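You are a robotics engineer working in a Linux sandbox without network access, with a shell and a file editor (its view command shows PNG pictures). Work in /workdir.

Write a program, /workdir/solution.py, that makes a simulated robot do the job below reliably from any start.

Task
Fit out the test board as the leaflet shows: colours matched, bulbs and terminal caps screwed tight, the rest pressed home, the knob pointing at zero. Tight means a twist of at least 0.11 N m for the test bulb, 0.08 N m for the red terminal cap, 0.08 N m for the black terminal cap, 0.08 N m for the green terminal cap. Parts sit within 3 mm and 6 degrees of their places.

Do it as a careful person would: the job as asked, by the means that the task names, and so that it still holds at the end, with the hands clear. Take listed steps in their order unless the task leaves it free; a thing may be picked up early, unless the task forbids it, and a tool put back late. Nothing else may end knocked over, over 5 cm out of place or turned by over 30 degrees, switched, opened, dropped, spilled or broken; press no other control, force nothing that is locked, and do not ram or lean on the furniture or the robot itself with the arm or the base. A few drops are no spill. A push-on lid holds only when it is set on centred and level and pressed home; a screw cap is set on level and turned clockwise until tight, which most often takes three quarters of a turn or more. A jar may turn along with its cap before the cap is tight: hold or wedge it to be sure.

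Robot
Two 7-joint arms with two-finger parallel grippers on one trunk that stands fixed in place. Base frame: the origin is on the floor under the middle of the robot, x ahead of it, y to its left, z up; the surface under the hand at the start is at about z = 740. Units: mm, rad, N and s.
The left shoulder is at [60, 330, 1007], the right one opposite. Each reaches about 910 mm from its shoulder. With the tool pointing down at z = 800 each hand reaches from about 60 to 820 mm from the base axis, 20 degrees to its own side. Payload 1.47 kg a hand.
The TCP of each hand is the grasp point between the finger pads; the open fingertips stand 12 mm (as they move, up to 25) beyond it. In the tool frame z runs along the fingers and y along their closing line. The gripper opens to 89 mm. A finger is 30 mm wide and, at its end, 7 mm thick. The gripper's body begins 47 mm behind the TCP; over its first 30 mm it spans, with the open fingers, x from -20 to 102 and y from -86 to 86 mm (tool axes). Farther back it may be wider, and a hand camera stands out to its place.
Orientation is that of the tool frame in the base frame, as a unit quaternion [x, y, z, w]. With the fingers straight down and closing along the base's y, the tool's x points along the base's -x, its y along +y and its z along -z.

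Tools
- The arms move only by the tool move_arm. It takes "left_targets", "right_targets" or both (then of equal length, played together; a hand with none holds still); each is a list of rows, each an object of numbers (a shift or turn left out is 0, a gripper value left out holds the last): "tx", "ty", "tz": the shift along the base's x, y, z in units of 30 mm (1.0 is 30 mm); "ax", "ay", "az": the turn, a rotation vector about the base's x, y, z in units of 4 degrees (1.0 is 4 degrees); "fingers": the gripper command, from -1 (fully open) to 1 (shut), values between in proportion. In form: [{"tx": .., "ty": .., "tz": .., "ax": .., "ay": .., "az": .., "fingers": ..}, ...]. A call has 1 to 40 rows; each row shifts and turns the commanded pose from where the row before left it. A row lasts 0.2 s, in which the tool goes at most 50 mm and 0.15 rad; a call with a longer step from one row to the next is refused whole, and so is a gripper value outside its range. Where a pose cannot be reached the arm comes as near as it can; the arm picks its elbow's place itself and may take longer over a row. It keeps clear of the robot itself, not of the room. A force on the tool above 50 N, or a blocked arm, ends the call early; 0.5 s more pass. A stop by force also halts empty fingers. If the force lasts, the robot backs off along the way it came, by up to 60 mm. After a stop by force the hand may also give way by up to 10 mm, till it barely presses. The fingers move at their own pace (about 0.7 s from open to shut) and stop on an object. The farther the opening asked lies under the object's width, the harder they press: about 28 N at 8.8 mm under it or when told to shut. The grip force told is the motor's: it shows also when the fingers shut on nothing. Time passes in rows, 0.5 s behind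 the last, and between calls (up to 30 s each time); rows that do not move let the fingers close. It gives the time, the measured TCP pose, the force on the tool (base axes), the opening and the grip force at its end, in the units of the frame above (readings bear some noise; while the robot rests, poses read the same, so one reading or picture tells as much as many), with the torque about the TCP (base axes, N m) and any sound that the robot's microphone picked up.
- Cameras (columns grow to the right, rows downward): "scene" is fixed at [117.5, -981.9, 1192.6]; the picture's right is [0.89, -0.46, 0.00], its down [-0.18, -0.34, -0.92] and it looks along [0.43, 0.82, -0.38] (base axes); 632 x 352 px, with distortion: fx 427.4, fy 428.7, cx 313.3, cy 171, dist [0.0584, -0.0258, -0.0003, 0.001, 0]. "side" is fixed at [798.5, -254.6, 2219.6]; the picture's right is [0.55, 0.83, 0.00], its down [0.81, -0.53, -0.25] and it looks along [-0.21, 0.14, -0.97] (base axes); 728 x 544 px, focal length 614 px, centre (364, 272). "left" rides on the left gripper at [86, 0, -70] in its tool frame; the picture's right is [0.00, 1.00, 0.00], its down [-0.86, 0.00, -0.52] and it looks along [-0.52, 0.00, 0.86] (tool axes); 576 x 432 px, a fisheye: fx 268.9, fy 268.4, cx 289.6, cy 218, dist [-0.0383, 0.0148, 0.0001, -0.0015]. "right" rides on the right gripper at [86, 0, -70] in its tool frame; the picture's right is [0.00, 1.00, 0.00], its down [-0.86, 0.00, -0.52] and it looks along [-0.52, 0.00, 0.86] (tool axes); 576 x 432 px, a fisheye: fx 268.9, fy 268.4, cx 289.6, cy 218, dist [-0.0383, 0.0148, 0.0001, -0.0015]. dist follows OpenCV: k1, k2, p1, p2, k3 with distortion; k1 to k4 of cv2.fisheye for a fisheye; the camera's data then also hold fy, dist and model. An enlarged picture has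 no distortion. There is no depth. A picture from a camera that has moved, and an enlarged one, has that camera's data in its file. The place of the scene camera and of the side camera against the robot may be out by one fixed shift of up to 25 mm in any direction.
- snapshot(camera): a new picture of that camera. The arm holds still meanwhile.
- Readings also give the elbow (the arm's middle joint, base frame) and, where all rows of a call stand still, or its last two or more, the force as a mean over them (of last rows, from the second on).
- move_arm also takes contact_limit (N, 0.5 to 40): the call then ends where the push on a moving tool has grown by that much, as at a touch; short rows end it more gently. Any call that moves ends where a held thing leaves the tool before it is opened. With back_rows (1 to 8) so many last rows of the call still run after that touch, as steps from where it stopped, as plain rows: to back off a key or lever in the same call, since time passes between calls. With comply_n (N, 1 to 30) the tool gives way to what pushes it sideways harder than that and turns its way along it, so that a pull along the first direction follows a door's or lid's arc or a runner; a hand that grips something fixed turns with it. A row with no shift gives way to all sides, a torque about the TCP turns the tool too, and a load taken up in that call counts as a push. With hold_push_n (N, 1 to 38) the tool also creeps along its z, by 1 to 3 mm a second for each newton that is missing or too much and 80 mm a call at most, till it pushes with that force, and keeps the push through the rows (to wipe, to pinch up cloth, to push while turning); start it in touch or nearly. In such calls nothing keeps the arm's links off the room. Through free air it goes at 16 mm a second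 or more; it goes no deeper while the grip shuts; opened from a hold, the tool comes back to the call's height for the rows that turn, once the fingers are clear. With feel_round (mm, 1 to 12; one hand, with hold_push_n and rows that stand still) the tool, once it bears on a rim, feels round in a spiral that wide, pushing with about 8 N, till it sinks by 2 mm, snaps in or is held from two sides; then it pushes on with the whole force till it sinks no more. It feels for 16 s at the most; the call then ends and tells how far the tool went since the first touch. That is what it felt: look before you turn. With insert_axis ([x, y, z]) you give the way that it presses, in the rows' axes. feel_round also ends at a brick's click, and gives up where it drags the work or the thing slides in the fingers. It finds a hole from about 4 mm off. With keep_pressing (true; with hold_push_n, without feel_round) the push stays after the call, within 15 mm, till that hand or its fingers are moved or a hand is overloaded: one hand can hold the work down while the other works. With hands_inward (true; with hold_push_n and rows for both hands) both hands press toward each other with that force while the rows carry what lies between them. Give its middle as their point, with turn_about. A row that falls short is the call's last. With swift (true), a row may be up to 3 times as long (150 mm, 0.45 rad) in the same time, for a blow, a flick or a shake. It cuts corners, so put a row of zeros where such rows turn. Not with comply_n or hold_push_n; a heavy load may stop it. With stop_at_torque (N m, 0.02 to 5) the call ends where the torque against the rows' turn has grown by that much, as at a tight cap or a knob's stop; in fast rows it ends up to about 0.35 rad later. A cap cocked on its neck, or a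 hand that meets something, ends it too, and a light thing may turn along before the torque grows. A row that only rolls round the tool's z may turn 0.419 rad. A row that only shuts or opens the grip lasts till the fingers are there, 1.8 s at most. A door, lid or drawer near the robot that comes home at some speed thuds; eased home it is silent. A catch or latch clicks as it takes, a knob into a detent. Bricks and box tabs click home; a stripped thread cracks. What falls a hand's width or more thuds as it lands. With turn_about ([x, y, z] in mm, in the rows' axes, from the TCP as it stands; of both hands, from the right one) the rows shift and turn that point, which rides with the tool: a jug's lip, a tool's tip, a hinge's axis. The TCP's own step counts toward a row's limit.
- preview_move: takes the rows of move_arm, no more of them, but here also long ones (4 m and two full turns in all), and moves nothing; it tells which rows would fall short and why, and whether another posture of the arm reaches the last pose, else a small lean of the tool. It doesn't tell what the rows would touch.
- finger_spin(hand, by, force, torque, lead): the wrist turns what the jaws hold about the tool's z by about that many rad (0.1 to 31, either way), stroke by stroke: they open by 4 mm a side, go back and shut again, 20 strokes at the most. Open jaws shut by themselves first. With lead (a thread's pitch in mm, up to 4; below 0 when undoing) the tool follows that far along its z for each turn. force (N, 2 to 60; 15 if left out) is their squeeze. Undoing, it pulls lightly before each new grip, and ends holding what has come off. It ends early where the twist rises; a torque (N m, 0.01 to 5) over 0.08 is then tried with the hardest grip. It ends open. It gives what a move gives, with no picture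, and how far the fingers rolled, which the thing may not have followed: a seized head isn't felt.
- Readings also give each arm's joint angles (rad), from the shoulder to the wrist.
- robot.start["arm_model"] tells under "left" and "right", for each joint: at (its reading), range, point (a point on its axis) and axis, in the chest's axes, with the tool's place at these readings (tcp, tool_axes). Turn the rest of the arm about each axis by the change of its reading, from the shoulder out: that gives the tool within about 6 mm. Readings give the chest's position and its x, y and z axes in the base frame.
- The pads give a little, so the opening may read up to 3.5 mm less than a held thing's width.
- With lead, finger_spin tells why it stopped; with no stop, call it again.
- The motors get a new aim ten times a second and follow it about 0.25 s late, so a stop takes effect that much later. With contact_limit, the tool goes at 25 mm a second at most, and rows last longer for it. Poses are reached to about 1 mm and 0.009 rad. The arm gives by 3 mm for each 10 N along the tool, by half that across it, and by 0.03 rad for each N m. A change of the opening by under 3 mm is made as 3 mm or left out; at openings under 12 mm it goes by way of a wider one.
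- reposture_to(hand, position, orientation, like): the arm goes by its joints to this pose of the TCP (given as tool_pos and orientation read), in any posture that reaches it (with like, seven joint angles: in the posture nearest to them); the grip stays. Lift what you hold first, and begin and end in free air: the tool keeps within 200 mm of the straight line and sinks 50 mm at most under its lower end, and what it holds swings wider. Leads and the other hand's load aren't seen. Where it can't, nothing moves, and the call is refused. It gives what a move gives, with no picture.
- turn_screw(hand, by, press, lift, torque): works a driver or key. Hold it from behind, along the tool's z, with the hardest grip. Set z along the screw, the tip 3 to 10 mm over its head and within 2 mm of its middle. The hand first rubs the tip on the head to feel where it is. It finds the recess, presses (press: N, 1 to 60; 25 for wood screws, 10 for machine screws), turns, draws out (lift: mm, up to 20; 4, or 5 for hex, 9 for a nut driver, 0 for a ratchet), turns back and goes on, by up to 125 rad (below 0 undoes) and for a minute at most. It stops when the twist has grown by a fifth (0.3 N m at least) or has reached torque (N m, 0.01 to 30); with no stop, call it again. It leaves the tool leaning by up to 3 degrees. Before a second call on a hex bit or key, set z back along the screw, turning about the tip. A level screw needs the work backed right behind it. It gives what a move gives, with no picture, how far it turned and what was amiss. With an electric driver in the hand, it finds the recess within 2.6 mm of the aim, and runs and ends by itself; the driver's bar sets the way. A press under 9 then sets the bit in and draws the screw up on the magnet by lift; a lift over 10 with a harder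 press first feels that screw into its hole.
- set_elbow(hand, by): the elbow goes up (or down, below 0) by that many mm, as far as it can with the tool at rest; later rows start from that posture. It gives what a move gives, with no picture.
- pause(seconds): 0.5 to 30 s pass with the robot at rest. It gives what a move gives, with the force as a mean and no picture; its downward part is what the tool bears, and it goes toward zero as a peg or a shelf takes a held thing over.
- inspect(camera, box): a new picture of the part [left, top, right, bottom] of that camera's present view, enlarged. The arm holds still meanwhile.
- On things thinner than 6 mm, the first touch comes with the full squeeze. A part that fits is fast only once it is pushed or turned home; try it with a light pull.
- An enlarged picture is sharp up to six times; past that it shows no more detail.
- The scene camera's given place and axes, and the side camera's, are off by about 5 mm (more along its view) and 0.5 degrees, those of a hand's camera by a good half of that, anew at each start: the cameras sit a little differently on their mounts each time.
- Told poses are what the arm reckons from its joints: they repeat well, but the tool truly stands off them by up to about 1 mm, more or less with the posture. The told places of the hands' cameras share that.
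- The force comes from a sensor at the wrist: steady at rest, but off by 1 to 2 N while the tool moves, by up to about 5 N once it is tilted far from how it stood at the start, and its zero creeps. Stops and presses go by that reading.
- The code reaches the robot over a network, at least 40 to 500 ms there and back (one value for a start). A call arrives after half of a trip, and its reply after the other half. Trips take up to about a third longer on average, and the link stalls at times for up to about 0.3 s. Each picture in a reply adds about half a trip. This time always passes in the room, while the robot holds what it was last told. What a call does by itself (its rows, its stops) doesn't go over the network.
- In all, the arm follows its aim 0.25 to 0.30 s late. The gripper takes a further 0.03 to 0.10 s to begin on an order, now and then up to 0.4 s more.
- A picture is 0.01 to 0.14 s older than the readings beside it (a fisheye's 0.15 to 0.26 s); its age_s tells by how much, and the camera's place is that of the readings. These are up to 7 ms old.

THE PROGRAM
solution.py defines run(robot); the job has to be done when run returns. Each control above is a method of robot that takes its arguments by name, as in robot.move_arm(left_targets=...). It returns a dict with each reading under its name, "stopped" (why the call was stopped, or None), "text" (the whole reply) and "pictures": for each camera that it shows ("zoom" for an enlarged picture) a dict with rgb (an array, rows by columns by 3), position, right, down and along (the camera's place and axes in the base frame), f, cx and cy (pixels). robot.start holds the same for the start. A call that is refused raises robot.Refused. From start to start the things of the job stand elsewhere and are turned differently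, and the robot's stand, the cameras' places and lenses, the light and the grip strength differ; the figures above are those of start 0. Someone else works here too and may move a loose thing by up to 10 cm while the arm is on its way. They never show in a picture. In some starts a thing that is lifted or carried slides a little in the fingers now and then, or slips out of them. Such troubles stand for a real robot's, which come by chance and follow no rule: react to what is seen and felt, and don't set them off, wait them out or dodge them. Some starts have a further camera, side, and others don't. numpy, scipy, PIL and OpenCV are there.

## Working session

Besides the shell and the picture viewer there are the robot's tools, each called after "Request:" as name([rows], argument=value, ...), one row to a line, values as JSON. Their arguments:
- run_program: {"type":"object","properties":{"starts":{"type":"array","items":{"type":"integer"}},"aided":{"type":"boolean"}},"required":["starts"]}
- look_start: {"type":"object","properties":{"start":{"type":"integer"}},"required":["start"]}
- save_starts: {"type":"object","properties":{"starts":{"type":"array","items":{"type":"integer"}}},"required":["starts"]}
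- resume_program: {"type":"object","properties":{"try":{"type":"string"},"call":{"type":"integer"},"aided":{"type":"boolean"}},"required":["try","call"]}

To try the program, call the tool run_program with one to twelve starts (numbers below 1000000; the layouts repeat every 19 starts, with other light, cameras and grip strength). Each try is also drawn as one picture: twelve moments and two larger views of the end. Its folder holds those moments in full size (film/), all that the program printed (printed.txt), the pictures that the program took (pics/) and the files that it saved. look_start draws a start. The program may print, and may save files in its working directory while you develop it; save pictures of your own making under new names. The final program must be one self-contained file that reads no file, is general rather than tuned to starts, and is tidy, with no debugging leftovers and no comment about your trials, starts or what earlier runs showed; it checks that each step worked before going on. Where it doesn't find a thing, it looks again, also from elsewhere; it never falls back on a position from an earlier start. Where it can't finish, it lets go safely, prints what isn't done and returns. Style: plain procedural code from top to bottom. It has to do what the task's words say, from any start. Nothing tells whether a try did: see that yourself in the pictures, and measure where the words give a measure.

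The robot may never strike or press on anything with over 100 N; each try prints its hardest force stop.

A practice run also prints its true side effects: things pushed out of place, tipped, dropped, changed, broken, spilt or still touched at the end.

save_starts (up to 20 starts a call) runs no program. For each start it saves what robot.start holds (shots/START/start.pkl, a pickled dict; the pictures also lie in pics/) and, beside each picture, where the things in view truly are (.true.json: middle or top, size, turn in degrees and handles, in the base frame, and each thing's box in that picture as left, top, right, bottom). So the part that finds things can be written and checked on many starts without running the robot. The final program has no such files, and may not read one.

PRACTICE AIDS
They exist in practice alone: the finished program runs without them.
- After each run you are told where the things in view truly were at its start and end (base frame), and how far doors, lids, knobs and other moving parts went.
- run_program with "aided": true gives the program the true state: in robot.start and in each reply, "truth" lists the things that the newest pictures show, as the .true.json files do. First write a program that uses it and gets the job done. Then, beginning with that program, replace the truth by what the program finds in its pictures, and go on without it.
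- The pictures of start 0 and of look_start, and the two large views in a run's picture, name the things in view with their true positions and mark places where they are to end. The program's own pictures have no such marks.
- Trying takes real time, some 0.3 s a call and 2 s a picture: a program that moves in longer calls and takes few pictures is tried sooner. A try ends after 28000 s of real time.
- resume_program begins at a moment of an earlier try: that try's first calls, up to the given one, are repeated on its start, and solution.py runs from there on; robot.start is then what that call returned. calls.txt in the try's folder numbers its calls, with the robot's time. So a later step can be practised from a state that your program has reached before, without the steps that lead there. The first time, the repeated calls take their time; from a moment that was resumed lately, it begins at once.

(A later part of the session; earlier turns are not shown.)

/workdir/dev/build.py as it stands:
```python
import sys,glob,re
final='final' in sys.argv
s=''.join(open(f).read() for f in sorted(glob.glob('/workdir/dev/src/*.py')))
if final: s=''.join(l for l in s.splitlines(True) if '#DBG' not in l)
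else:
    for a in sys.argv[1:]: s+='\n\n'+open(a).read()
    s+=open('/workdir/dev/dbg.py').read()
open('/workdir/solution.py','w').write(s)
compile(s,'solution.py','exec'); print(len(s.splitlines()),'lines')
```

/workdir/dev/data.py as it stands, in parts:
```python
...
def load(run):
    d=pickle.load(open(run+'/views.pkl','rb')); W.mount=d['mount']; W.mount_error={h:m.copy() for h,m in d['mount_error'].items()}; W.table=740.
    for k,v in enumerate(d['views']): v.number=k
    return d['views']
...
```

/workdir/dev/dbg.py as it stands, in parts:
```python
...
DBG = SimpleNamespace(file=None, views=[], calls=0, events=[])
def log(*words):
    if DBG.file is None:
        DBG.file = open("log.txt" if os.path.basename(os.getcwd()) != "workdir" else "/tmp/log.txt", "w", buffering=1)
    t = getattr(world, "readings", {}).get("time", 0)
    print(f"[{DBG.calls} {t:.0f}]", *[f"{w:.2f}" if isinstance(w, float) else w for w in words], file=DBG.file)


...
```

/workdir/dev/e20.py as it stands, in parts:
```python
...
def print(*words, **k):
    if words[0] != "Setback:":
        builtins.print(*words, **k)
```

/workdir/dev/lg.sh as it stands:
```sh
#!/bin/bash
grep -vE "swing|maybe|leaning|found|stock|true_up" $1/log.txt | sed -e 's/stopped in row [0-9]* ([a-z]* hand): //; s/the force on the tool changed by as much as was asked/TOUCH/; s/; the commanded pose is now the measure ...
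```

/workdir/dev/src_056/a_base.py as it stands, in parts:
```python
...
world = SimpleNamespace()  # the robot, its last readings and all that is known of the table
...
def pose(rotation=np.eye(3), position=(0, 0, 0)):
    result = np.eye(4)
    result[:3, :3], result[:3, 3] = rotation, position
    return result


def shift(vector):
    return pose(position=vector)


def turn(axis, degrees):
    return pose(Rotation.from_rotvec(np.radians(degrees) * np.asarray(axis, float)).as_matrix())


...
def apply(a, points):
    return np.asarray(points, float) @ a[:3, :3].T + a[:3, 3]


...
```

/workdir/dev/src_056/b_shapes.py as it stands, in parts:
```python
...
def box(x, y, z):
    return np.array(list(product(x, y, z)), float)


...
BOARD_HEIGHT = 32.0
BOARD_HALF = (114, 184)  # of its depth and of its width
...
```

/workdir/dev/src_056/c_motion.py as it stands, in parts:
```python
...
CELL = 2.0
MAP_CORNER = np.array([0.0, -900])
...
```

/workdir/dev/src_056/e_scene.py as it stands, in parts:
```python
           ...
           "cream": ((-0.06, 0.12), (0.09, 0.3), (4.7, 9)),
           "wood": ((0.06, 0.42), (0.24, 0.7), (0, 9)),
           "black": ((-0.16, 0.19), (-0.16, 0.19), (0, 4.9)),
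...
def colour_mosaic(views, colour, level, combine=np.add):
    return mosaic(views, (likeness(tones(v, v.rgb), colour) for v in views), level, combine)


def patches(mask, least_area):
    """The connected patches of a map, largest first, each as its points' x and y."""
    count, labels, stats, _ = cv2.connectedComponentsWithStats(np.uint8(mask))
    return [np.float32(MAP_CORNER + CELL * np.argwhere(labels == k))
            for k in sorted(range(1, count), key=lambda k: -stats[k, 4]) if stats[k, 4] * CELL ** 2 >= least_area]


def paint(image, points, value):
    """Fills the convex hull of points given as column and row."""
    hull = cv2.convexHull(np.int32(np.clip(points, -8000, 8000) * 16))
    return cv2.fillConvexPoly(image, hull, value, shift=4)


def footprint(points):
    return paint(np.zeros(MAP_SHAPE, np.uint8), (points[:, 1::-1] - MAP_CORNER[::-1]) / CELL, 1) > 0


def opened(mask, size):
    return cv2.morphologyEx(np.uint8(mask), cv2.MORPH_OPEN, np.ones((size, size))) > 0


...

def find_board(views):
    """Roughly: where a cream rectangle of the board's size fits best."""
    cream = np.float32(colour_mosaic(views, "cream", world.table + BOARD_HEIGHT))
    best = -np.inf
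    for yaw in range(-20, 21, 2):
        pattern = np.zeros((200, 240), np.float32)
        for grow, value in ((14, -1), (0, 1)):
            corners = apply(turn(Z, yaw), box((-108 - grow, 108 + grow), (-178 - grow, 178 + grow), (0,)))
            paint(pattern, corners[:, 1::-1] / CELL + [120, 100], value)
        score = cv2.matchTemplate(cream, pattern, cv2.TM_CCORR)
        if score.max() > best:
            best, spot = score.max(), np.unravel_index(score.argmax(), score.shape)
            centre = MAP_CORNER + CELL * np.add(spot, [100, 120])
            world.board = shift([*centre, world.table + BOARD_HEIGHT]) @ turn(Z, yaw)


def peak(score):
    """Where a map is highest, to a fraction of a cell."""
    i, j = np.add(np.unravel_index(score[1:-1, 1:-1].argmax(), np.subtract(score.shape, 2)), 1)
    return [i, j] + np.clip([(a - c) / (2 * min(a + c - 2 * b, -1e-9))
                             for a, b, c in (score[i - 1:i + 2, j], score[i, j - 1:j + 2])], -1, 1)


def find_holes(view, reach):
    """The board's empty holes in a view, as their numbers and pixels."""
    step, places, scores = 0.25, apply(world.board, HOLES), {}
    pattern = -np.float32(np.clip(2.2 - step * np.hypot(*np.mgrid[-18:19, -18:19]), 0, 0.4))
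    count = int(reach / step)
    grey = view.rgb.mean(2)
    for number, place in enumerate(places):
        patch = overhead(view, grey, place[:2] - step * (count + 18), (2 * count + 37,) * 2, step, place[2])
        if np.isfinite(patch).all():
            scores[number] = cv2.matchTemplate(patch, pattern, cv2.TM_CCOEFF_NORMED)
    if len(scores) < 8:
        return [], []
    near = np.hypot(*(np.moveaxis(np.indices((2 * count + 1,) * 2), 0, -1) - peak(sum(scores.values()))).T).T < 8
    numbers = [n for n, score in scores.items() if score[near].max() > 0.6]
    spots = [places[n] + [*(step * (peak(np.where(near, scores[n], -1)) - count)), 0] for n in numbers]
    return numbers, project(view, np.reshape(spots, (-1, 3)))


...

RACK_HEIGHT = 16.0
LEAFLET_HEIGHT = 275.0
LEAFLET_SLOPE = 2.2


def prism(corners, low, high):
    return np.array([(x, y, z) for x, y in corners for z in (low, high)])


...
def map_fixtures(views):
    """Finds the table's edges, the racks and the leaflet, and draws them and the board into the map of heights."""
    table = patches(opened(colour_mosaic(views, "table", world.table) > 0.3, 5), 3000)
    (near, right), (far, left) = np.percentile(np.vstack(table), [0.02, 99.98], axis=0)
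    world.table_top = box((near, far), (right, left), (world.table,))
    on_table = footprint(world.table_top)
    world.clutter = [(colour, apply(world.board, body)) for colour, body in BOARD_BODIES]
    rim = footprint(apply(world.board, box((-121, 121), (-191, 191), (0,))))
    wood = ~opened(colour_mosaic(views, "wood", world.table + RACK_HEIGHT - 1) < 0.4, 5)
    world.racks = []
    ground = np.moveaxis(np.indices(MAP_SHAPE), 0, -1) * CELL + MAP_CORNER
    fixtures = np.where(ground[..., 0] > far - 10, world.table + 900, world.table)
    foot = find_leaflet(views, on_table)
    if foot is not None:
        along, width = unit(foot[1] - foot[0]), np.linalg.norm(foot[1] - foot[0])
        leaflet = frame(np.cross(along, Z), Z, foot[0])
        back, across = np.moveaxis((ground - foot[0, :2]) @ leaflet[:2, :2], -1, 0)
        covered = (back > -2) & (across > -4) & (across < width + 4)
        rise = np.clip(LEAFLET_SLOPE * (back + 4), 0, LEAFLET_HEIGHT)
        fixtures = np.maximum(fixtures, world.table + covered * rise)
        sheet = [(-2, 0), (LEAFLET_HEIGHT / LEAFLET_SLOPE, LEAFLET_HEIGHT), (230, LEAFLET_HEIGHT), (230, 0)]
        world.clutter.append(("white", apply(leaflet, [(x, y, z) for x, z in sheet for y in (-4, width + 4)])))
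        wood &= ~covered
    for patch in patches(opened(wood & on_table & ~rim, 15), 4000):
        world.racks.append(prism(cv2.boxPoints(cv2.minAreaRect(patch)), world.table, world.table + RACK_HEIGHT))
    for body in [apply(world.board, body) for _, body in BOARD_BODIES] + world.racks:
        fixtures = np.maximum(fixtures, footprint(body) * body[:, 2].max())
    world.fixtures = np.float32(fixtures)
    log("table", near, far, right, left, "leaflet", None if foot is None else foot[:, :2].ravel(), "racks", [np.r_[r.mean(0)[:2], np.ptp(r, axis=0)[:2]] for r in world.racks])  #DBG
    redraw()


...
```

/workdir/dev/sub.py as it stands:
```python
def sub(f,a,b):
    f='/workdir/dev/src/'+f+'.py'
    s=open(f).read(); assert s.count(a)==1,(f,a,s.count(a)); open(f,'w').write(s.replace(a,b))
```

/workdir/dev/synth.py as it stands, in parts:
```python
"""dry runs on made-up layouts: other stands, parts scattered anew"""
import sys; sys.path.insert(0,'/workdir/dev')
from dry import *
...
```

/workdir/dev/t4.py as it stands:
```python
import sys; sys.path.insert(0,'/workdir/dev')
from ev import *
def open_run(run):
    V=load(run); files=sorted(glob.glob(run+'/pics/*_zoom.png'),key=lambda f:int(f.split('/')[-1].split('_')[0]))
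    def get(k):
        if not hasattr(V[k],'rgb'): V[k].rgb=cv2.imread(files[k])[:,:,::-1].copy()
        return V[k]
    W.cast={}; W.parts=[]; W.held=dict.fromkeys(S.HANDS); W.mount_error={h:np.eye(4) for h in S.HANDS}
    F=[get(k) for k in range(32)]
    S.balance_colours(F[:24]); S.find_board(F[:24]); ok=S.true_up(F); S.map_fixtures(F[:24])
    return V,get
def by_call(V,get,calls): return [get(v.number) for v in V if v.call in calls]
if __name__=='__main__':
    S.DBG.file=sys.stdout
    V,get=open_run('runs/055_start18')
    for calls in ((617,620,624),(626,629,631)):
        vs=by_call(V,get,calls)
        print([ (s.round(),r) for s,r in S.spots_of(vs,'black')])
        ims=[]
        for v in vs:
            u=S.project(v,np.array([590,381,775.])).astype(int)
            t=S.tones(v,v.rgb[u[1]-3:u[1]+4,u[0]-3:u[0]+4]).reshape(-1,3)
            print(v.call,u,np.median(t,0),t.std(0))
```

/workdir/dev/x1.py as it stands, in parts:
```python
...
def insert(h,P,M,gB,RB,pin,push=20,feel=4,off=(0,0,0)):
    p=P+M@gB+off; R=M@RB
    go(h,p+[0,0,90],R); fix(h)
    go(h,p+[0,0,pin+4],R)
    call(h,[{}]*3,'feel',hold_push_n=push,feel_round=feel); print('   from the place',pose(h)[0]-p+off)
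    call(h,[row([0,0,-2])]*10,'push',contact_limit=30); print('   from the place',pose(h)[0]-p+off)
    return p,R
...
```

View /workdir/pics/a.png

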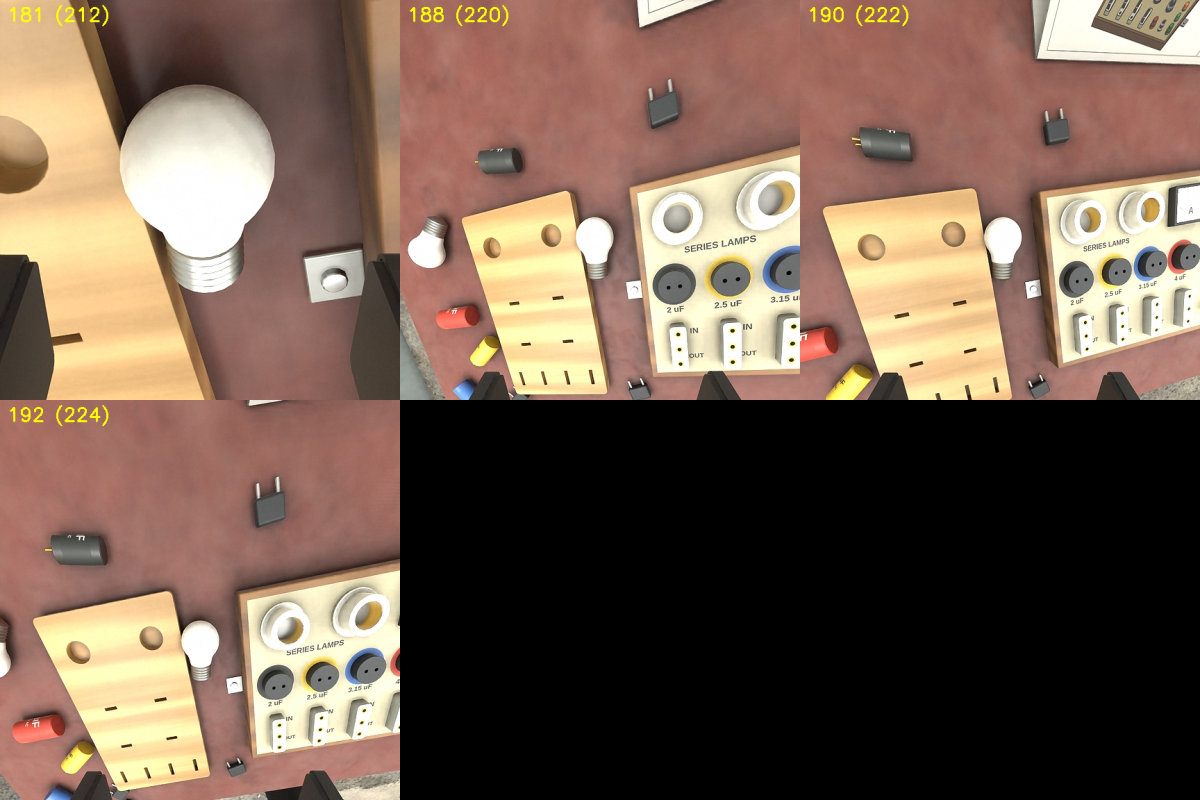

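```bash
cd /workdir && pkill -f synth.py; python3 - <<'EOF'
import sys; sys.path.insert(0,'/workdir/dev')
from sub import sub
s=open('/workdir/dev/src/e_scene.py').read()
a=s.index('def find_board(views):'); b=s.index('def peak(score):'); c=s.index('def find_holes(')
new=s[b:c]+'''def best_rectangle(image, half, yaws):
    """The rectangle of this half size within which a map is highest and round which it is lowest: how well it
    matches, from -1 to 1, its turn and its pose."""
    options = []
    for yaw in yaws:
        pattern = np.zeros((240, 240), np.float32)
        for grow, value in ((14, -1), (0, 1)):
            corners = apply(turn(Z, yaw), box(*np.outer(np.add(half, grow), (-1, 1)), (0,)))
            paint(pattern, corners[:, 1::-1] / CELL + 120, value)
        score = cv2.matchTemplate(np.float32(image), pattern / np.abs(pattern).sum(), cv2.TM_CCORR)
        options.append((score.max(), yaw, shift([*MAP_CORNER + CELL * (peak(score) + 120), 0]) @ turn(Z, yaw)))
    return max(options)


def find_board(views):
    """Roughly, by its cream face."""
    level = world.table + BOARD_HEIGHT
    face = best_rectangle(colour_mosaic(views, "cream", level), np.subtract(BOARD_HALF, 6), range(-20, 21, 2))
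    world.board = shift(level * Z) @ face[2]


'''
open('/workdir/dev/src/e_scene.py','w').write(s[:a]+new+s[c:])
sub('e_scene','''def prism(corners, low, high):
    return np.array([(x, y, z) for x, y in corners for z in (low, high)])
''','''def find_racks(views, room):
    """The wooden racks within a part of the map, each as its corners, below and above in turn."""
    wood, racks = np.where(room, colour_mosaic(views, "wood", world.table + RACK_HEIGHT - 1), -1), []
    for half in RACK_HALVES:
        yaw = best_rectangle(wood, half, range(-90, 90, 9))[1]
        match, _, place = best_rectangle(wood, half, yaw + np.arange(-5.25, 5.3, 0.75))
        log("  rack", float(match), float(_))  #DBG
        if match > 0.2:
            corners = np.multiply(half, [(-1, -1), (-1, 1), (1, 1), (1, -1)])
            racks.append(apply(place, [(x, y, world.table + z) for x, y in corners for z in (0, RACK_HEIGHT)]))
            wood[footprint(racks[-1])] = -1
    return racks
''')
sub('e_scene','''RACK_HEIGHT = 16.0
''','''RACK_HEIGHT = 16.0
RACK_HALVES = ((140, 80), (37, 60))
''')
sub('e_scene','''    rim = footprint(apply(world.board, box((-121, 121), (-191, 191), (0,))))
    wood = ~opened(colour_mosaic(views, "wood", world.table + RACK_HEIGHT - 1) < 0.4, 5)
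    world.racks = []
''','''    room = on_table & ~footprint(apply(world.board, box((-121, 121), (-191, 191), (0,))))
''')
sub('e_scene','''        wood &= ~covered
    for patch in patches(opened(wood & on_table & ~rim, 15), 4000):
        world.racks.append(prism(cv2.boxPoints(cv2.minAreaRect(patch)), world.table, world.table + RACK_HEIGHT))
''','''        room &= ~covered
    world.racks = find_racks(views, room)
''')
sub('e_scene','''"wood": ((0.06, 0.42), (0.24, 0.7), (0, 9))''','''"wood": ((-0.06, 0.42), (0.22, 0.7), (0, 9))''')
sub('e_scene','match, _, place = best','share, _, place = best'); sub('e_scene','float(match)','float(share)'); sub('e_scene','if match > 0.2','if share > 0.2')
EOF
grep -n "prism\|\"wood\"" dev/src/*.py; python3 dev/build.py; cat > dev/t7.py <<'EOF'
import sys; sys.path.insert(0,'/workdir/dev')
from t4 import *
import time,io
for run in sys.argv[1:]:
    S.DBG.file=io.StringIO(); t=time.process_time()
    open_run(run); L=[l.split('rack ')[1] for l in S.DBG.file.getvalue().split('\n') if '  rack ' in l][-2:]
    print(run[5:].replace('_start','/'),int(run.split('start')[1])%19,[(r.mean(0)-W.board[:3,3])[:2].round(1).tolist() for r in W.racks],L,round(time.process_time()-t),flush=True)
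EOF
export OMP_NUM_THREADS=1; (python3 dev/t7.py runs/056_* runs/049_start33* > /tmp/a.txt 2>&1 & python3 dev/t7.py runs/048_* runs/049_start3[45]* > /tmp/b.txt 2>&1; wait); cat /tmp/a.txt /tmp/b.txt | sort -k2 -n | tail -40
```

```text
dev/src/e_scene.py:8:           "wood": ((-0.06, 0.42), (0.22, 0.7), (0, 9)),
dev/src/e_scene.py:173:    wood, racks = np.where(room, colour_mosaic(views, "wood", world.table + RACK_HEIGHT - 1), -1), []
2527 lines
048/323 0 [[-10.6, 335.1], [79.7, -330.5]] ['0.93 0.00', '0.90 0.00'] 3
049/342 0 [[-10.0, 335.1], [79.8, -328.7]] ['0.93 0.00', '0.89 0.00'] 3
056/380 0 [[-10.2, 335.8], [79.9, -330.0]] ['0.93 0.00', '0.90 0.00'] 3
048/324 1 [[-9.9, 335.6], [79.6, -329.8]] ['0.92 0.00', '0.90 0.00'] 3
049/343 1 [[-9.9, 335.4], [80.1, -329.8]] ['0.92 0.00', '0.89 0.00'] 3
056/381 1 [[-10.0, 335.4], [79.8, -329.9]] ['0.93 0.00', '0.89 0.00'] 3
048/325 2 [[-9.9, 335.3], [79.3, -330.2]] ['0.92 0.00', '0.90 0.00'] 3
049/344 2 [[-9.6, 334.9], [79.2, -330.1]] ['0.94 0.00', '0.87 0.00'] 3
056/382 2 [[-9.5, 334.8], [80.0, -330.7]] ['0.94 0.00', '0.89 0.00'] 3
048/326 3 [[-10.0, 335.1], [79.4, -329.7]] ['0.87 0.00', '0.92 0.00'] 3
048/327 4 [[-10.9, 335.1], [61.8, -366.3]] ['0.94 0.00', '0.88 -10.50'] 3
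049/346 4 [[-10.2, 335.6], [61.1, -366.9]] ['0.93 0.00', '0.88 -9.75'] 3
048/328 5 [[-10.0, 335.0], [78.9, -331.1]] ['0.94 0.00', '0.87 0.00'] 3
056/385 5 [[-10.4, 334.9], [79.5, -330.2]] ['0.93 0.00', '0.88 0.00'] 3
048/329 6 [[-8.8, 335.0], [79.3, -330.6]] ['0.90 0.00', '0.88 0.00'] 3
048/330 7 [[-10.2, 335.6], [80.2, -330.8]] ['0.87 0.00', '0.89 0.00'] 3
049/350 8 [[-10.7, 334.8], [79.7, -330.4]] ['0.93 0.00', '0.89 0.00'] 3
048/332 9 [[-10.2, 335.2], [79.9, -329.8]] ['0.86 0.00', '0.89 0.00'] 3
049/333 10 [[-10.2, 335.0], [79.5, -330.6]] ['0.86 0.00', '0.87 0.00'] 3
056/371 10 [[-9.8, 334.9], [79.7, -329.5]] ['0.87 0.00', '0.89 0.00'] 3
049/334 11 [[-10.1, 334.9], [79.0, -329.8]] ['0.93 0.00', '0.90 0.00'] 3
056/372 11 [[-10.2, 335.5], [79.9, -330.4]] ['0.91 0.00', '0.89 0.00'] 3
048/335 12 [[-10.1, 335.5], [79.5, -329.8]] ['0.93 0.00', '0.90 0.00'] 3
056/373 12 [[-10.9, 335.0], [79.9, -330.0]] ['0.92 0.00', '0.89 0.00'] 3
049/336 13 [[-10.1, 335.2], [78.7, -330.5]] ['0.86 0.00', '0.90 0.00'] 3
056/374 13 [[-10.4, 335.2], [79.4, -330.4]] ['0.86 0.00', '0.90 0.00'] 3
049/337 14 [[-8.5, 340.2], [175.3, -278.9]] ['0.90 2.25', '0.87 -12.75'] 3
049/356 14 [[-8.6, 338.3], [174.8, -279.0]] ['0.90 1.50', '0.88 -15.00'] 3
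049/338 15 [[-10.8, 335.2], [80.5, -330.1]] ['0.93 0.00', '0.89 1.50'] 3
056/376 15 [[-10.7, 335.1], [79.9, -331.1]] ['0.93 0.00', '0.89 0.00'] 3
049/339 16 [[-9.4, 335.7], [79.2, -330.1]] ['0.93 0.00', '0.89 0.00'] 3
056/377 16 [[-9.6, 334.8], [79.5, -329.9]] ['0.94 0.00', '0.88 0.00'] 3
048/340 17 [[-10.1, 335.0], [79.3, -329.5]] ['0.93 0.00', '0.88 0.00'] 3
056/378 17 [[-10.4, 334.7], [80.2, -330.5]] ['0.94 0.00', '0.87 0.00'] 3
048/341 18 [[-10.3, 335.0], [80.4, -330.2]] ['0.79 0.00', '0.89 0.00'] 3
056/379 18 [[-9.6, 335.1], [80.1, -330.6]] ['0.80 0.00', '0.89 0.00'] 3
```

```bash
cd /workdir && python3 - <<'EOF'
import json,glob
print({(o['name'],str(o.get('size'))) for f in glob.glob('/workdir/shots/0/pics/*.true.json') for o in json.load(open(f))['things'] if 'rack' in o['name'] or 'tray' in o['name'] or 'block' in o['name']})
EOF
for r in 371 382 379; do echo == $r; bash dev/lg.sh runs/056_start$r | grep -vE "pins|bore|examine|sink|eased" | grep -B3 -A1 "could not be picked" | cut -c1-130; done; echo == 385;  bash dev/lg.sh runs/056_start385 | grep -B6 -A4 -iE "above 50|too (high|hard)|overload|force (on the tool )?(rose|exceed|above)" | cut -c1-170 | head -20
```

```text
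set()
== 371
[336 781] PICK blue capacitor left side [596.33 260.47 754.88] cost 9.06 z [-0. -0. -1.] w 30.00 48.00
[338 784] hover blue capacitor fit 1.22 1.45 moved [0. 0.15 0.4 ] [-0.83 -3.99 -0.24]
[339 790] left {cl5} [597.4 271.5 775.1] F [0.2, -0.5, 0.0] w 46.50 
[342 794] SETBACK the blue capacitor could not be picked up 
[350 806] PICK blue capacitor left side [674.22 207.19 754.87] cost 9.17 z [ 0.01 -0. -1. ] w 30.00 48.00
== 382
[566 1152] PICK link right carry [295.28 348.81 745.92] cost 21.93 z [-0. -0. -1.] w 29.00 47.00
[569 1157] hover link fit 1.29 1.51 moved [ 0.51 -0.39 -0.19] [ 0.29 -0.04 -0.17]
[570 1162] right {cl5} [293.7 342.6 766. ] F [0.0, -0.3, 0.4] w 47.20 
[573 1167] SETBACK the link could not be picked up 
[583 1181] PICK link right carry [646.33 -41.12 745.98] cost 24.63 z [-0. -0. -1.] w 29.00 47.00
--
[793 1526] PICK red terminal cap right axial [ 432.17 -307.66 749.22] cost 8.41 z [-0. 0. -1.] w 18.68 32.68
[796 1531] hover red terminal cap fit 1.05 1.29 moved [-0.61 0.11 0.28] [-0.58 -0.25 0.38]
[797 1535] right {cl5} [ 431.4 -306.4 797.5] F [-0.2, -1.0, 2.2] w 32.00 TOUCH
[799 1538] SETBACK the red terminal cap could not be picked up 
[806 1546] PICK red terminal cap right axial [ 431.86 -307.75 749.01] cost 8.54 z [ 0. 0. -1.] w 18.67 32.67
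== 379
[648 1250] PICK link left carry [784.57 299.63 745.89] cost 34.10 z [ 0.07 0.4 -0.91] w 29.00 47.00
[651 1258] hover link fit 1.24 1.44 moved [-0.17 0.4 -0.04] [-0.15 0.08 0.17]
[652 1262] left {cl5} [784.5 301.3 784.8] F [1.5, -1.2, 1.2] w 48.80 TOUCH
[654 1266] SETBACK the link could not be picked up 
[661 1274] PICK link left carry [784.83 299.61 745.97] cost 34.18 z [ 0.08 0.4 -0.91] w 29.00 47.00
[664 1280] hover link fit 1.29 1.43 moved [-0.29 -0.03 -0.18] [-0.14 0.17 0.5 ]
[665 1284] left {cl5} [785.7 306.4 773.2] F [2.7, -2.6, 3.1] w 46.80 
[667 1287] SETBACK the link could not be picked up 
[674 1295] DRAG link left [784.74 299.47 745.98] [-12.5 -21.65 0. ] [ 0.26 0. -0.97]
== 385
```

```bash
cd /workdir && for r in 376 382; do echo == $r; bash dev/lg.sh runs/056_start$r | awk '/PICK blue/{f=1} /seated blue/{f=0} f' | grep -vE "examine|sink|eased|cl5" | cut -c1-130 | head -32; done; for r in 372 376 378 380 385; do bash dev/lg.sh runs/056_start$r | grep -E "SET [fb]u|touch at|finger_spin" | head -12 | sed 's/.*finger_spin.*fingers rolled/rolled/; s/^\[[0-9 ]*\]//; s/\[[-0-9. ]*\] cost//' | cut -c1-44 | tr '\n' ';'; echo; done
```

```text
== 376
[397 1012] PICK blue capacitor left side [627.81 481.56 754.59] cost 7.52 z [ 0. -0. -1.] w 30.00 48.00
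[399 1016] pins [4.01 0.26] 8 8
[399 1016] hover blue capacitor fit 1.21 1.44 moved [-0.15 0.25 -0.03] [-7.65 3.62 0.02]
[402 1027] PASS blue capacitor left side
[402 1027] meeting [630. 250. 849.52] 0.06 [np.float64(1.0), np.float64(1.4)]
[407 1034] pins [ 8.28 -1.43] 0 0
[407 1034] grip blue capacitor left 2 fit 0.97 foot moved [-1.21 0.17 0.11] turned [-0.05 -0.8 0.29] 
[413 1046] pins [ 4.66 -0.6 ] 0 0
[413 1046] grip blue capacitor right 2 fit 1.16 foot moved [0.67 0.04 0.8 ] turned [-0.03 0.17 0.05] 
[413 1046] SET blue capacitor right [580.82 30.63 785.62] cost 0.19
[418 1055] grip blue capacitor right 1 fit 0.91 foot moved [-0.51 0. -0.08] turned [ 0. -0.17 0. ] 
[419 1059] over [ 1.08 0.23 11.93]
[425 1085] right {push10, feel2} [580.7 30.6 848.4] F [1.7, -0.6, 8.0] w 29.40 went: [-0.3, 0.0, -0.1]
[425 1085] felt [-0.12 0.23 9.33] []
[426 1085] grip blue capacitor right 1 fit 0.86 foot moved [-0.02 0. 0.03] turned [-0. 0.02 0. ] 
[426 1085] sits 9.33 (np.float64(0.39085756558964196), np.float64(0.9252732994837919))
[428 1089] SETBACK the blue capacitor did not go in 
[428 1089] meeting [630. 250. 849.52] 0.06 [np.float64(1.4), np.float64(1.0)]
[434 1096] pins [ 5.08 -1.06] 4 4
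[434 1096] grip blue capacitor right 2 fit 1.06 foot moved [-0.43 0.22 -0. ] turned [-0.35 -0.3 -4.16] 
[434 1096] SET blue capacitor right [580.82 30.63 785.62] cost 0.18
[439 1106] grip blue capacitor right 1 fit 0.97 foot moved [-0.38 0. 0.04] turned [ 0. -0.11 0. ] 
[440 1110] over [ 0.13 0.23 12.23]
[452 1128] right {} [580. 29.7 840.4] F [4.2, 1.4, 20.6] w 29.40 heard: snap
[457 1139] right {cl4} [581. 30.9 862.1] F [0.8, 0.4, -0.2] w 0.00 TOUCH
[457 1139] touch at -0.28 ['snap']
== 382
[366 805] PICK blue capacitor right side [323.52 -28.84 755.34] cost 10.52 z [-0.01 -0. -1. ] w 30.00 42.00
[370 812] pins [2.52 0.33] 4 4
[370 812] hover blue capacitor fit 1.22 1.36 moved [ 0.56 -0.21 0.01] [-3.81 -1.41 0.62]
[373 821] PASS blue capacitor right side
[373 821] meeting [630. 250. 849.79] 0.04 [np.float64(1.8), np.float64(1.1)]
[378 829] pins [ 7.77 -1.53] 0 0
[378 829] grip blue capacitor right 2 fit 0.99 foot moved [-0.92 -0.09 0.64] turned [-0.02 -0.11 -0.06] 
[384 839] pins [ 3.86 -1.64] 0 0
[384 839] grip blue capacitor left 2 fit 1.13 foot moved [ 0.58 -0.04 0.35] turned [0.11 0.16 0.01] 
[384 839] SET blue capacitor left [481.49 -68.26 785.89] cost 0.17
[390 851] grip blue capacitor left 1 fit 1.09 foot moved [-1.17 0. -0.08] turned [ 0. -0.8 -0. ] 
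[391 855] over [-0.08 -0.5 11.62]
[397 878] left {push10, feel2} [480.3 -67.6 847. ] F [1.0, -3.4, 5.7] w 29.50 went: [-0.7, 0.3, -0.2]
[397 878] felt [-1.28 -0.1 9.12] []
[398 878] grip blue capacitor left 1 fit 1.09 foot moved [-0.55 0. -0.21] turned [-0. -0.26 -0. ] 
[398 878] sits 9.13 (np.float64(0.9104736269181344), np.float64(1.1211198376657676))
[400 882] SETBACK the blue capacitor did not go in 
[400 882] meeting [630. 200. 849.79] 0.05 [np.float64(1.2), np.float64(1.4)]
[405 890] pins [ 5.36 -1.67] -4 -4
[405 890] grip blue capacitor left 2 fit 1.11 foot moved [-0.45 -0.01 0.47] turned [-0.07 -0.14 4.05] 
[405 890] SET blue capacitor left [481.49 -68.26 785.89] cost 0.15
[410 900] grip blue capacitor left 1 fit 1.10 foot moved [-0.56 0. -0.52] turned [ 0. -0.17 0. ] 
[411 904] over [ 0.45 -0.2 12.25]
[422 918] left {} [479.9 -67.4 839.5] F [3.3, -3.0, 14.5] w 29.50 heard: snap
[427 928] left {cl4} [481.3 -68.2 862.5] F [-0.1, 0.5, 1.0] w 0.00 TOUCH
[427 928] touch at -0.15 ['snap']
 SET fuse left  176.27; touch at 1.48 []; SET fuse right  0.26; touch at 0.08 ['snap']; SET bulb left  0.04;rolled: 18.5 | strokes: 7;rolled: 0.367 | strokes: 2 | stopped: the tw; touch at 0.11 []; SET bulb right  1.13;rolled: 18.5 | strokes: 7;rolled: 0.017 | strokes: 2 | stopped: the tw; touch at 0.21 [];
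 SET fuse left  176.34; touch at 1.72 []; SET fuse right  0.26; touch at 0.02 ['snap']; SET bulb left  0.04;rolled: 18.5 | strokes: 7;rolled: 0.017 | strokes: 2 | stopped: the tw; touch at 0.45 []; SET bulb right  1.19;rolled: 18.5 | strokes: 7;rolled: 0.035 | strokes: 2 | stopped: the tw; touch at -0.05 [];
 SET fuse right  0.24; touch at -0.33 ['snap']; SET fuse left  150.41; touch at 0.27 ['snap']; SET bulb right  73.31;rolled: 17.977 | strokes: 8 | stopped: the t; touch at -0.11 []; SET bulb left  0.01;rolled: 17.977 | strokes: 8 | stopped: the t; touch at 0.19 []; touch at -0.23 ['snap']; touch at -0.23 ['snap'];
 SET fuse left  117.12; touch at 0.11 ['snap']; SET fuse right  0.27; touch at 0.31 ['snap']; SET bulb right  0.41;rolled: 18.5 | strokes: 7;rolled: 0.175 | strokes: 2 | stopped: the tw; touch at 0.53 []; SET bulb left  0.01;rolled: 17.959 | strokes: 8 | stopped: the t; touch at -0.07 []; touch at 0.11 ['snap'];
 SET fuse right  0.23; touch at -0.08 ['snap']; SET fuse left  150.28; touch at 0.82 ['snap']; SET bulb right  70.62;rolled: 18.326 | strokes: 7;rolled: 0.192 | strokes: 2 | stopped: the tw; touch at 0.14 []; SET bulb right  0.13;rolled: 17.959 | strokes: 8 | stopped: the t; touch at 0.14 []; touch at -0.08 ['snap'];
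```

```bash
cd /workdir && python3 dev/build.py && (time OMP_NUM_THREADS=1 python3 dev/dry.py 0 18 2>&1 | tail -30)
```

```text
2527 lines
0  calls 339 time 848 cpu 24  
18  calls 376 time 957 cpu 84  {'link had to be left to find its own rest': 1}
real	1m49.379s
user	1m48.711s
sys	0m0.616s
```

```bash
cd /workdir && wc -l dev/src/*.py && diff -r dev/src_056 dev/src
```

```text
   170 dev/src/a_base.py
   176 dev/src/b_shapes.py
   293 dev/src/c_motion.py
    86 dev/src/d_views.py
   246 dev/src/e_scene.py
   181 dev/src/f_fit.py
   290 dev/src/g_find.py
   364 dev/src/h_plan.py
   667 dev/src/i_work.py
  2473 total
diff -r dev/src_056/e_scene.py dev/src/e_scene.py
8c8
<            "wood": ((0.06, 0.42), (0.24, 0.7), (0, 9)),
---
>            "wood": ((-0.06, 0.42), (0.22, 0.7), (0, 9)),
88,103d87
< def find_board(views):
<     """Roughly: where a cream rectangle of the board's size fits best."""
<     cream = np.float32(colour_mosaic(views, "cream", world.table + BOARD_HEIGHT))
<     best = -np.inf
<     for yaw in range(-20, 21, 2):
<         pattern = np.zeros((200, 240), np.float32)
<         for grow, value in ((14, -1), (0, 1)):
<             corners = apply(turn(Z, yaw), box((-108 - grow, 108 + grow), (-178 - grow, 178 + grow), (0,)))
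<             paint(pattern, corners[:, 1::-1] / CELL + [120, 100], value)
<         score = cv2.matchTemplate(cream, pattern, cv2.TM_CCORR)
<         if score.max() > best:
<             best, spot = score.max(), np.unravel_index(score.argmax(), score.shape)
<             centre = MAP_CORNER + CELL * np.add(spot, [100, 120])
<             world.board = shift([*centre, world.table + BOARD_HEIGHT]) @ turn(Z, yaw)
< 
< 
110a95,115
> def best_rectangle(image, half, yaws):
>     """The rectangle of this half size within which a map is highest and round which it is lowest: how well it
>     matches, from -1 to 1, its turn and its pose."""
>     options = []
>     for yaw in yaws:
>         pattern = np.zeros((240, 240), np.float32)
>         for grow, value in ((14, -1), (0, 1)):
>             corners = apply(turn(Z, yaw), box(*np.outer(np.add(half, grow), (-1, 1)), (0,)))
>             paint(pattern, corners[:, 1::-1] / CELL + 120, value)
>         score = cv2.matchTemplate(np.float32(image), pattern / np.abs(pattern).sum(), cv2.TM_CCORR)
>         options.append((score.max(), yaw, shift([*MAP_CORNER + CELL * (peak(score) + 120), 0]) @ turn(Z, yaw)))
>     return max(options)
> 
> 
> def find_board(views):
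>     """Roughly, by its cream face."""
>     level = world.table + BOARD_HEIGHT
>     face = best_rectangle(colour_mosaic(views, "cream", level), np.subtract(BOARD_HALF, 6), range(-20, 21, 2))
>     world.board = shift(level * Z) @ face[2]
> 
> 
160a166
> RACK_HALVES = ((140, 80), (37, 60))
165,166c171,182
< def prism(corners, low, high):
<     return np.array([(x, y, z) for x, y in corners for z in (low, high)])
---
> def find_racks(views, room):
>     """The wooden racks within a part of the map, each as its corners, below and above in turn."""
>     wood, racks = np.where(room, colour_mosaic(views, "wood", world.table + RACK_HEIGHT - 1), -1), []
>     for half in RACK_HALVES:
>         yaw = best_rectangle(wood, half, range(-90, 90, 9))[1]
>         share, _, place = best_rectangle(wood, half, yaw + np.arange(-5.25, 5.3, 0.75))
>         log("  rack", float(share), float(_))  #DBG
>         if share > 0.2:
>             corners = np.multiply(half, [(-1, -1), (-1, 1), (1, 1), (1, -1)])
>             racks.append(apply(place, [(x, y, world.table + z) for x, y in corners for z in (0, RACK_HEIGHT)]))
>             wood[footprint(racks[-1])] = -1
>     return racks
191,193c207
<     rim = footprint(apply(world.board, box((-121, 121), (-191, 191), (0,))))
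<     wood = ~opened(colour_mosaic(views, "wood", world.table + RACK_HEIGHT - 1) < 0.4, 5)
<     world.racks = []
---
>     room = on_table & ~footprint(apply(world.board, box((-121, 121), (-191, 191), (0,))))
206,208c220,221
<         wood &= ~covered
<     for patch in patches(opened(wood & on_table & ~rim, 15), 4000):
<         world.racks.append(prism(cv2.boxPoints(cv2.minAreaRect(patch)), world.table, world.table + RACK_HEIGHT))
---
>         room &= ~covered
>     world.racks = find_racks(views, room)
```

```bash
cd /workdir && cat dev/dry.py | head -150; cat dev/build.py
```

```text
"""dry run of the whole job on saved scenes with a kinematic robot and perfect perception"""
import sys; sys.path.insert(0,'/workdir/dev')
from topview import *
from fake import Fake
import time
class F(Fake):
    verbose=False
    def move_arm(s,**k):
        r=super().move_arm(**k); r['text']=''
        if 'feel_round' in k:
            h=[h for h in S.HANDS if h+'_targets' in k][0]; s.put(h,S.shift(-(W.held[h].kind.entry+2)*S.Z)@s.pose(h)); r['text']='heard: snap'
        elif 'hold_push_n' in k: r['text']=''
        return r
    def finger_spin(s,hand,**k): s.r=dict(s.r,text='rose to the torque'); s.n+=1; return s.r
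def shuts_on(h,w,a=0): W.robot.r[h+'_width']=w; W.readings=W.robot.r; return True
S.shuts_on=shuts_on
S.refine=lambda kind,place,*a:(place,1.0)
S.aim_pointer=S.find_bore=lambda *a:a[-2]; S.examine=lambda p,v:(p.pose,1.0)
S.press_home=S.screw_tight=lambda *a:(True,0); S.turn_to_zero=lambda *a:True; S.find_pins=lambda k,p,*a:p; S.map_fixtures=lambda v:None
_drag=S.drag
def drag(g):
    g.part.pose=S.shift(g.way)@g.part.pose; _drag(g)
S.drag=drag
def sink(h,goal,*a): S.nudge(h,goal+2.5*S.Z-S.tool(h)[:3,3]); W.sounds=["snap"]
S.sink=sink
S.event=lambda *a,**k:None
def dry(n,name,prepare=lambda:None):
    S.DBG.file=open(f'/tmp/dry{name}.txt','w',buffering=1); S.DBG.calls=0; S.DBG.views=[]
    robot=F(n); S.begin(robot); load_scene(n); info=prepare(); t=time.process_time(); truth_parts=list(W.parts); notes=[]
    S.print=lambda *a,**k:print(*a,**k) if k else notes.append(str(a[-1])[4:])
    def stock(v):
        for p in truth_parts:
            if not any(p is q for q in W.parts) and p.pose is not None: W.parts.append(p)
        S.redraw()
    S.take_stock=stock
    for p in W.parts: p.fit=1.0
    bad=[]; S.persist(S.make_safe); S.persist(S.bring_out)
    while W.steps:
        if not S.persist(S.advance,W.steps[0][0]): bad.append(W.steps[0][0].name)
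        W.steps.pop(0)
    S.hands_clear()
    print(name,info or '','calls',robot.n,'time',round(robot.r['time']),'cpu',round(time.process_time()-t),'BAD '+str(bad) if bad else '',{k:notes.count(k) for k in notes} or '',flush=True)
if __name__=='__main__':
    for n in map(int,sys.argv[1:]): dry(n,n)
import sys,glob,re
final='final' in sys.argv
s=''.join(open(f).read() for f in sorted(glob.glob('/workdir/dev/src/*.py')))
if final: s=''.join(l for l in s.splitlines(True) if '#DBG' not in l)
else:
    for a in sys.argv[1:]: s+='\n\n'+open(a).read()
    s+=open('/workdir/dev/dbg.py').read()
open('/workdir/solution.py','w').write(s)
compile(s,'solution.py','exec'); print(len(s.splitlines()),'lines')
```

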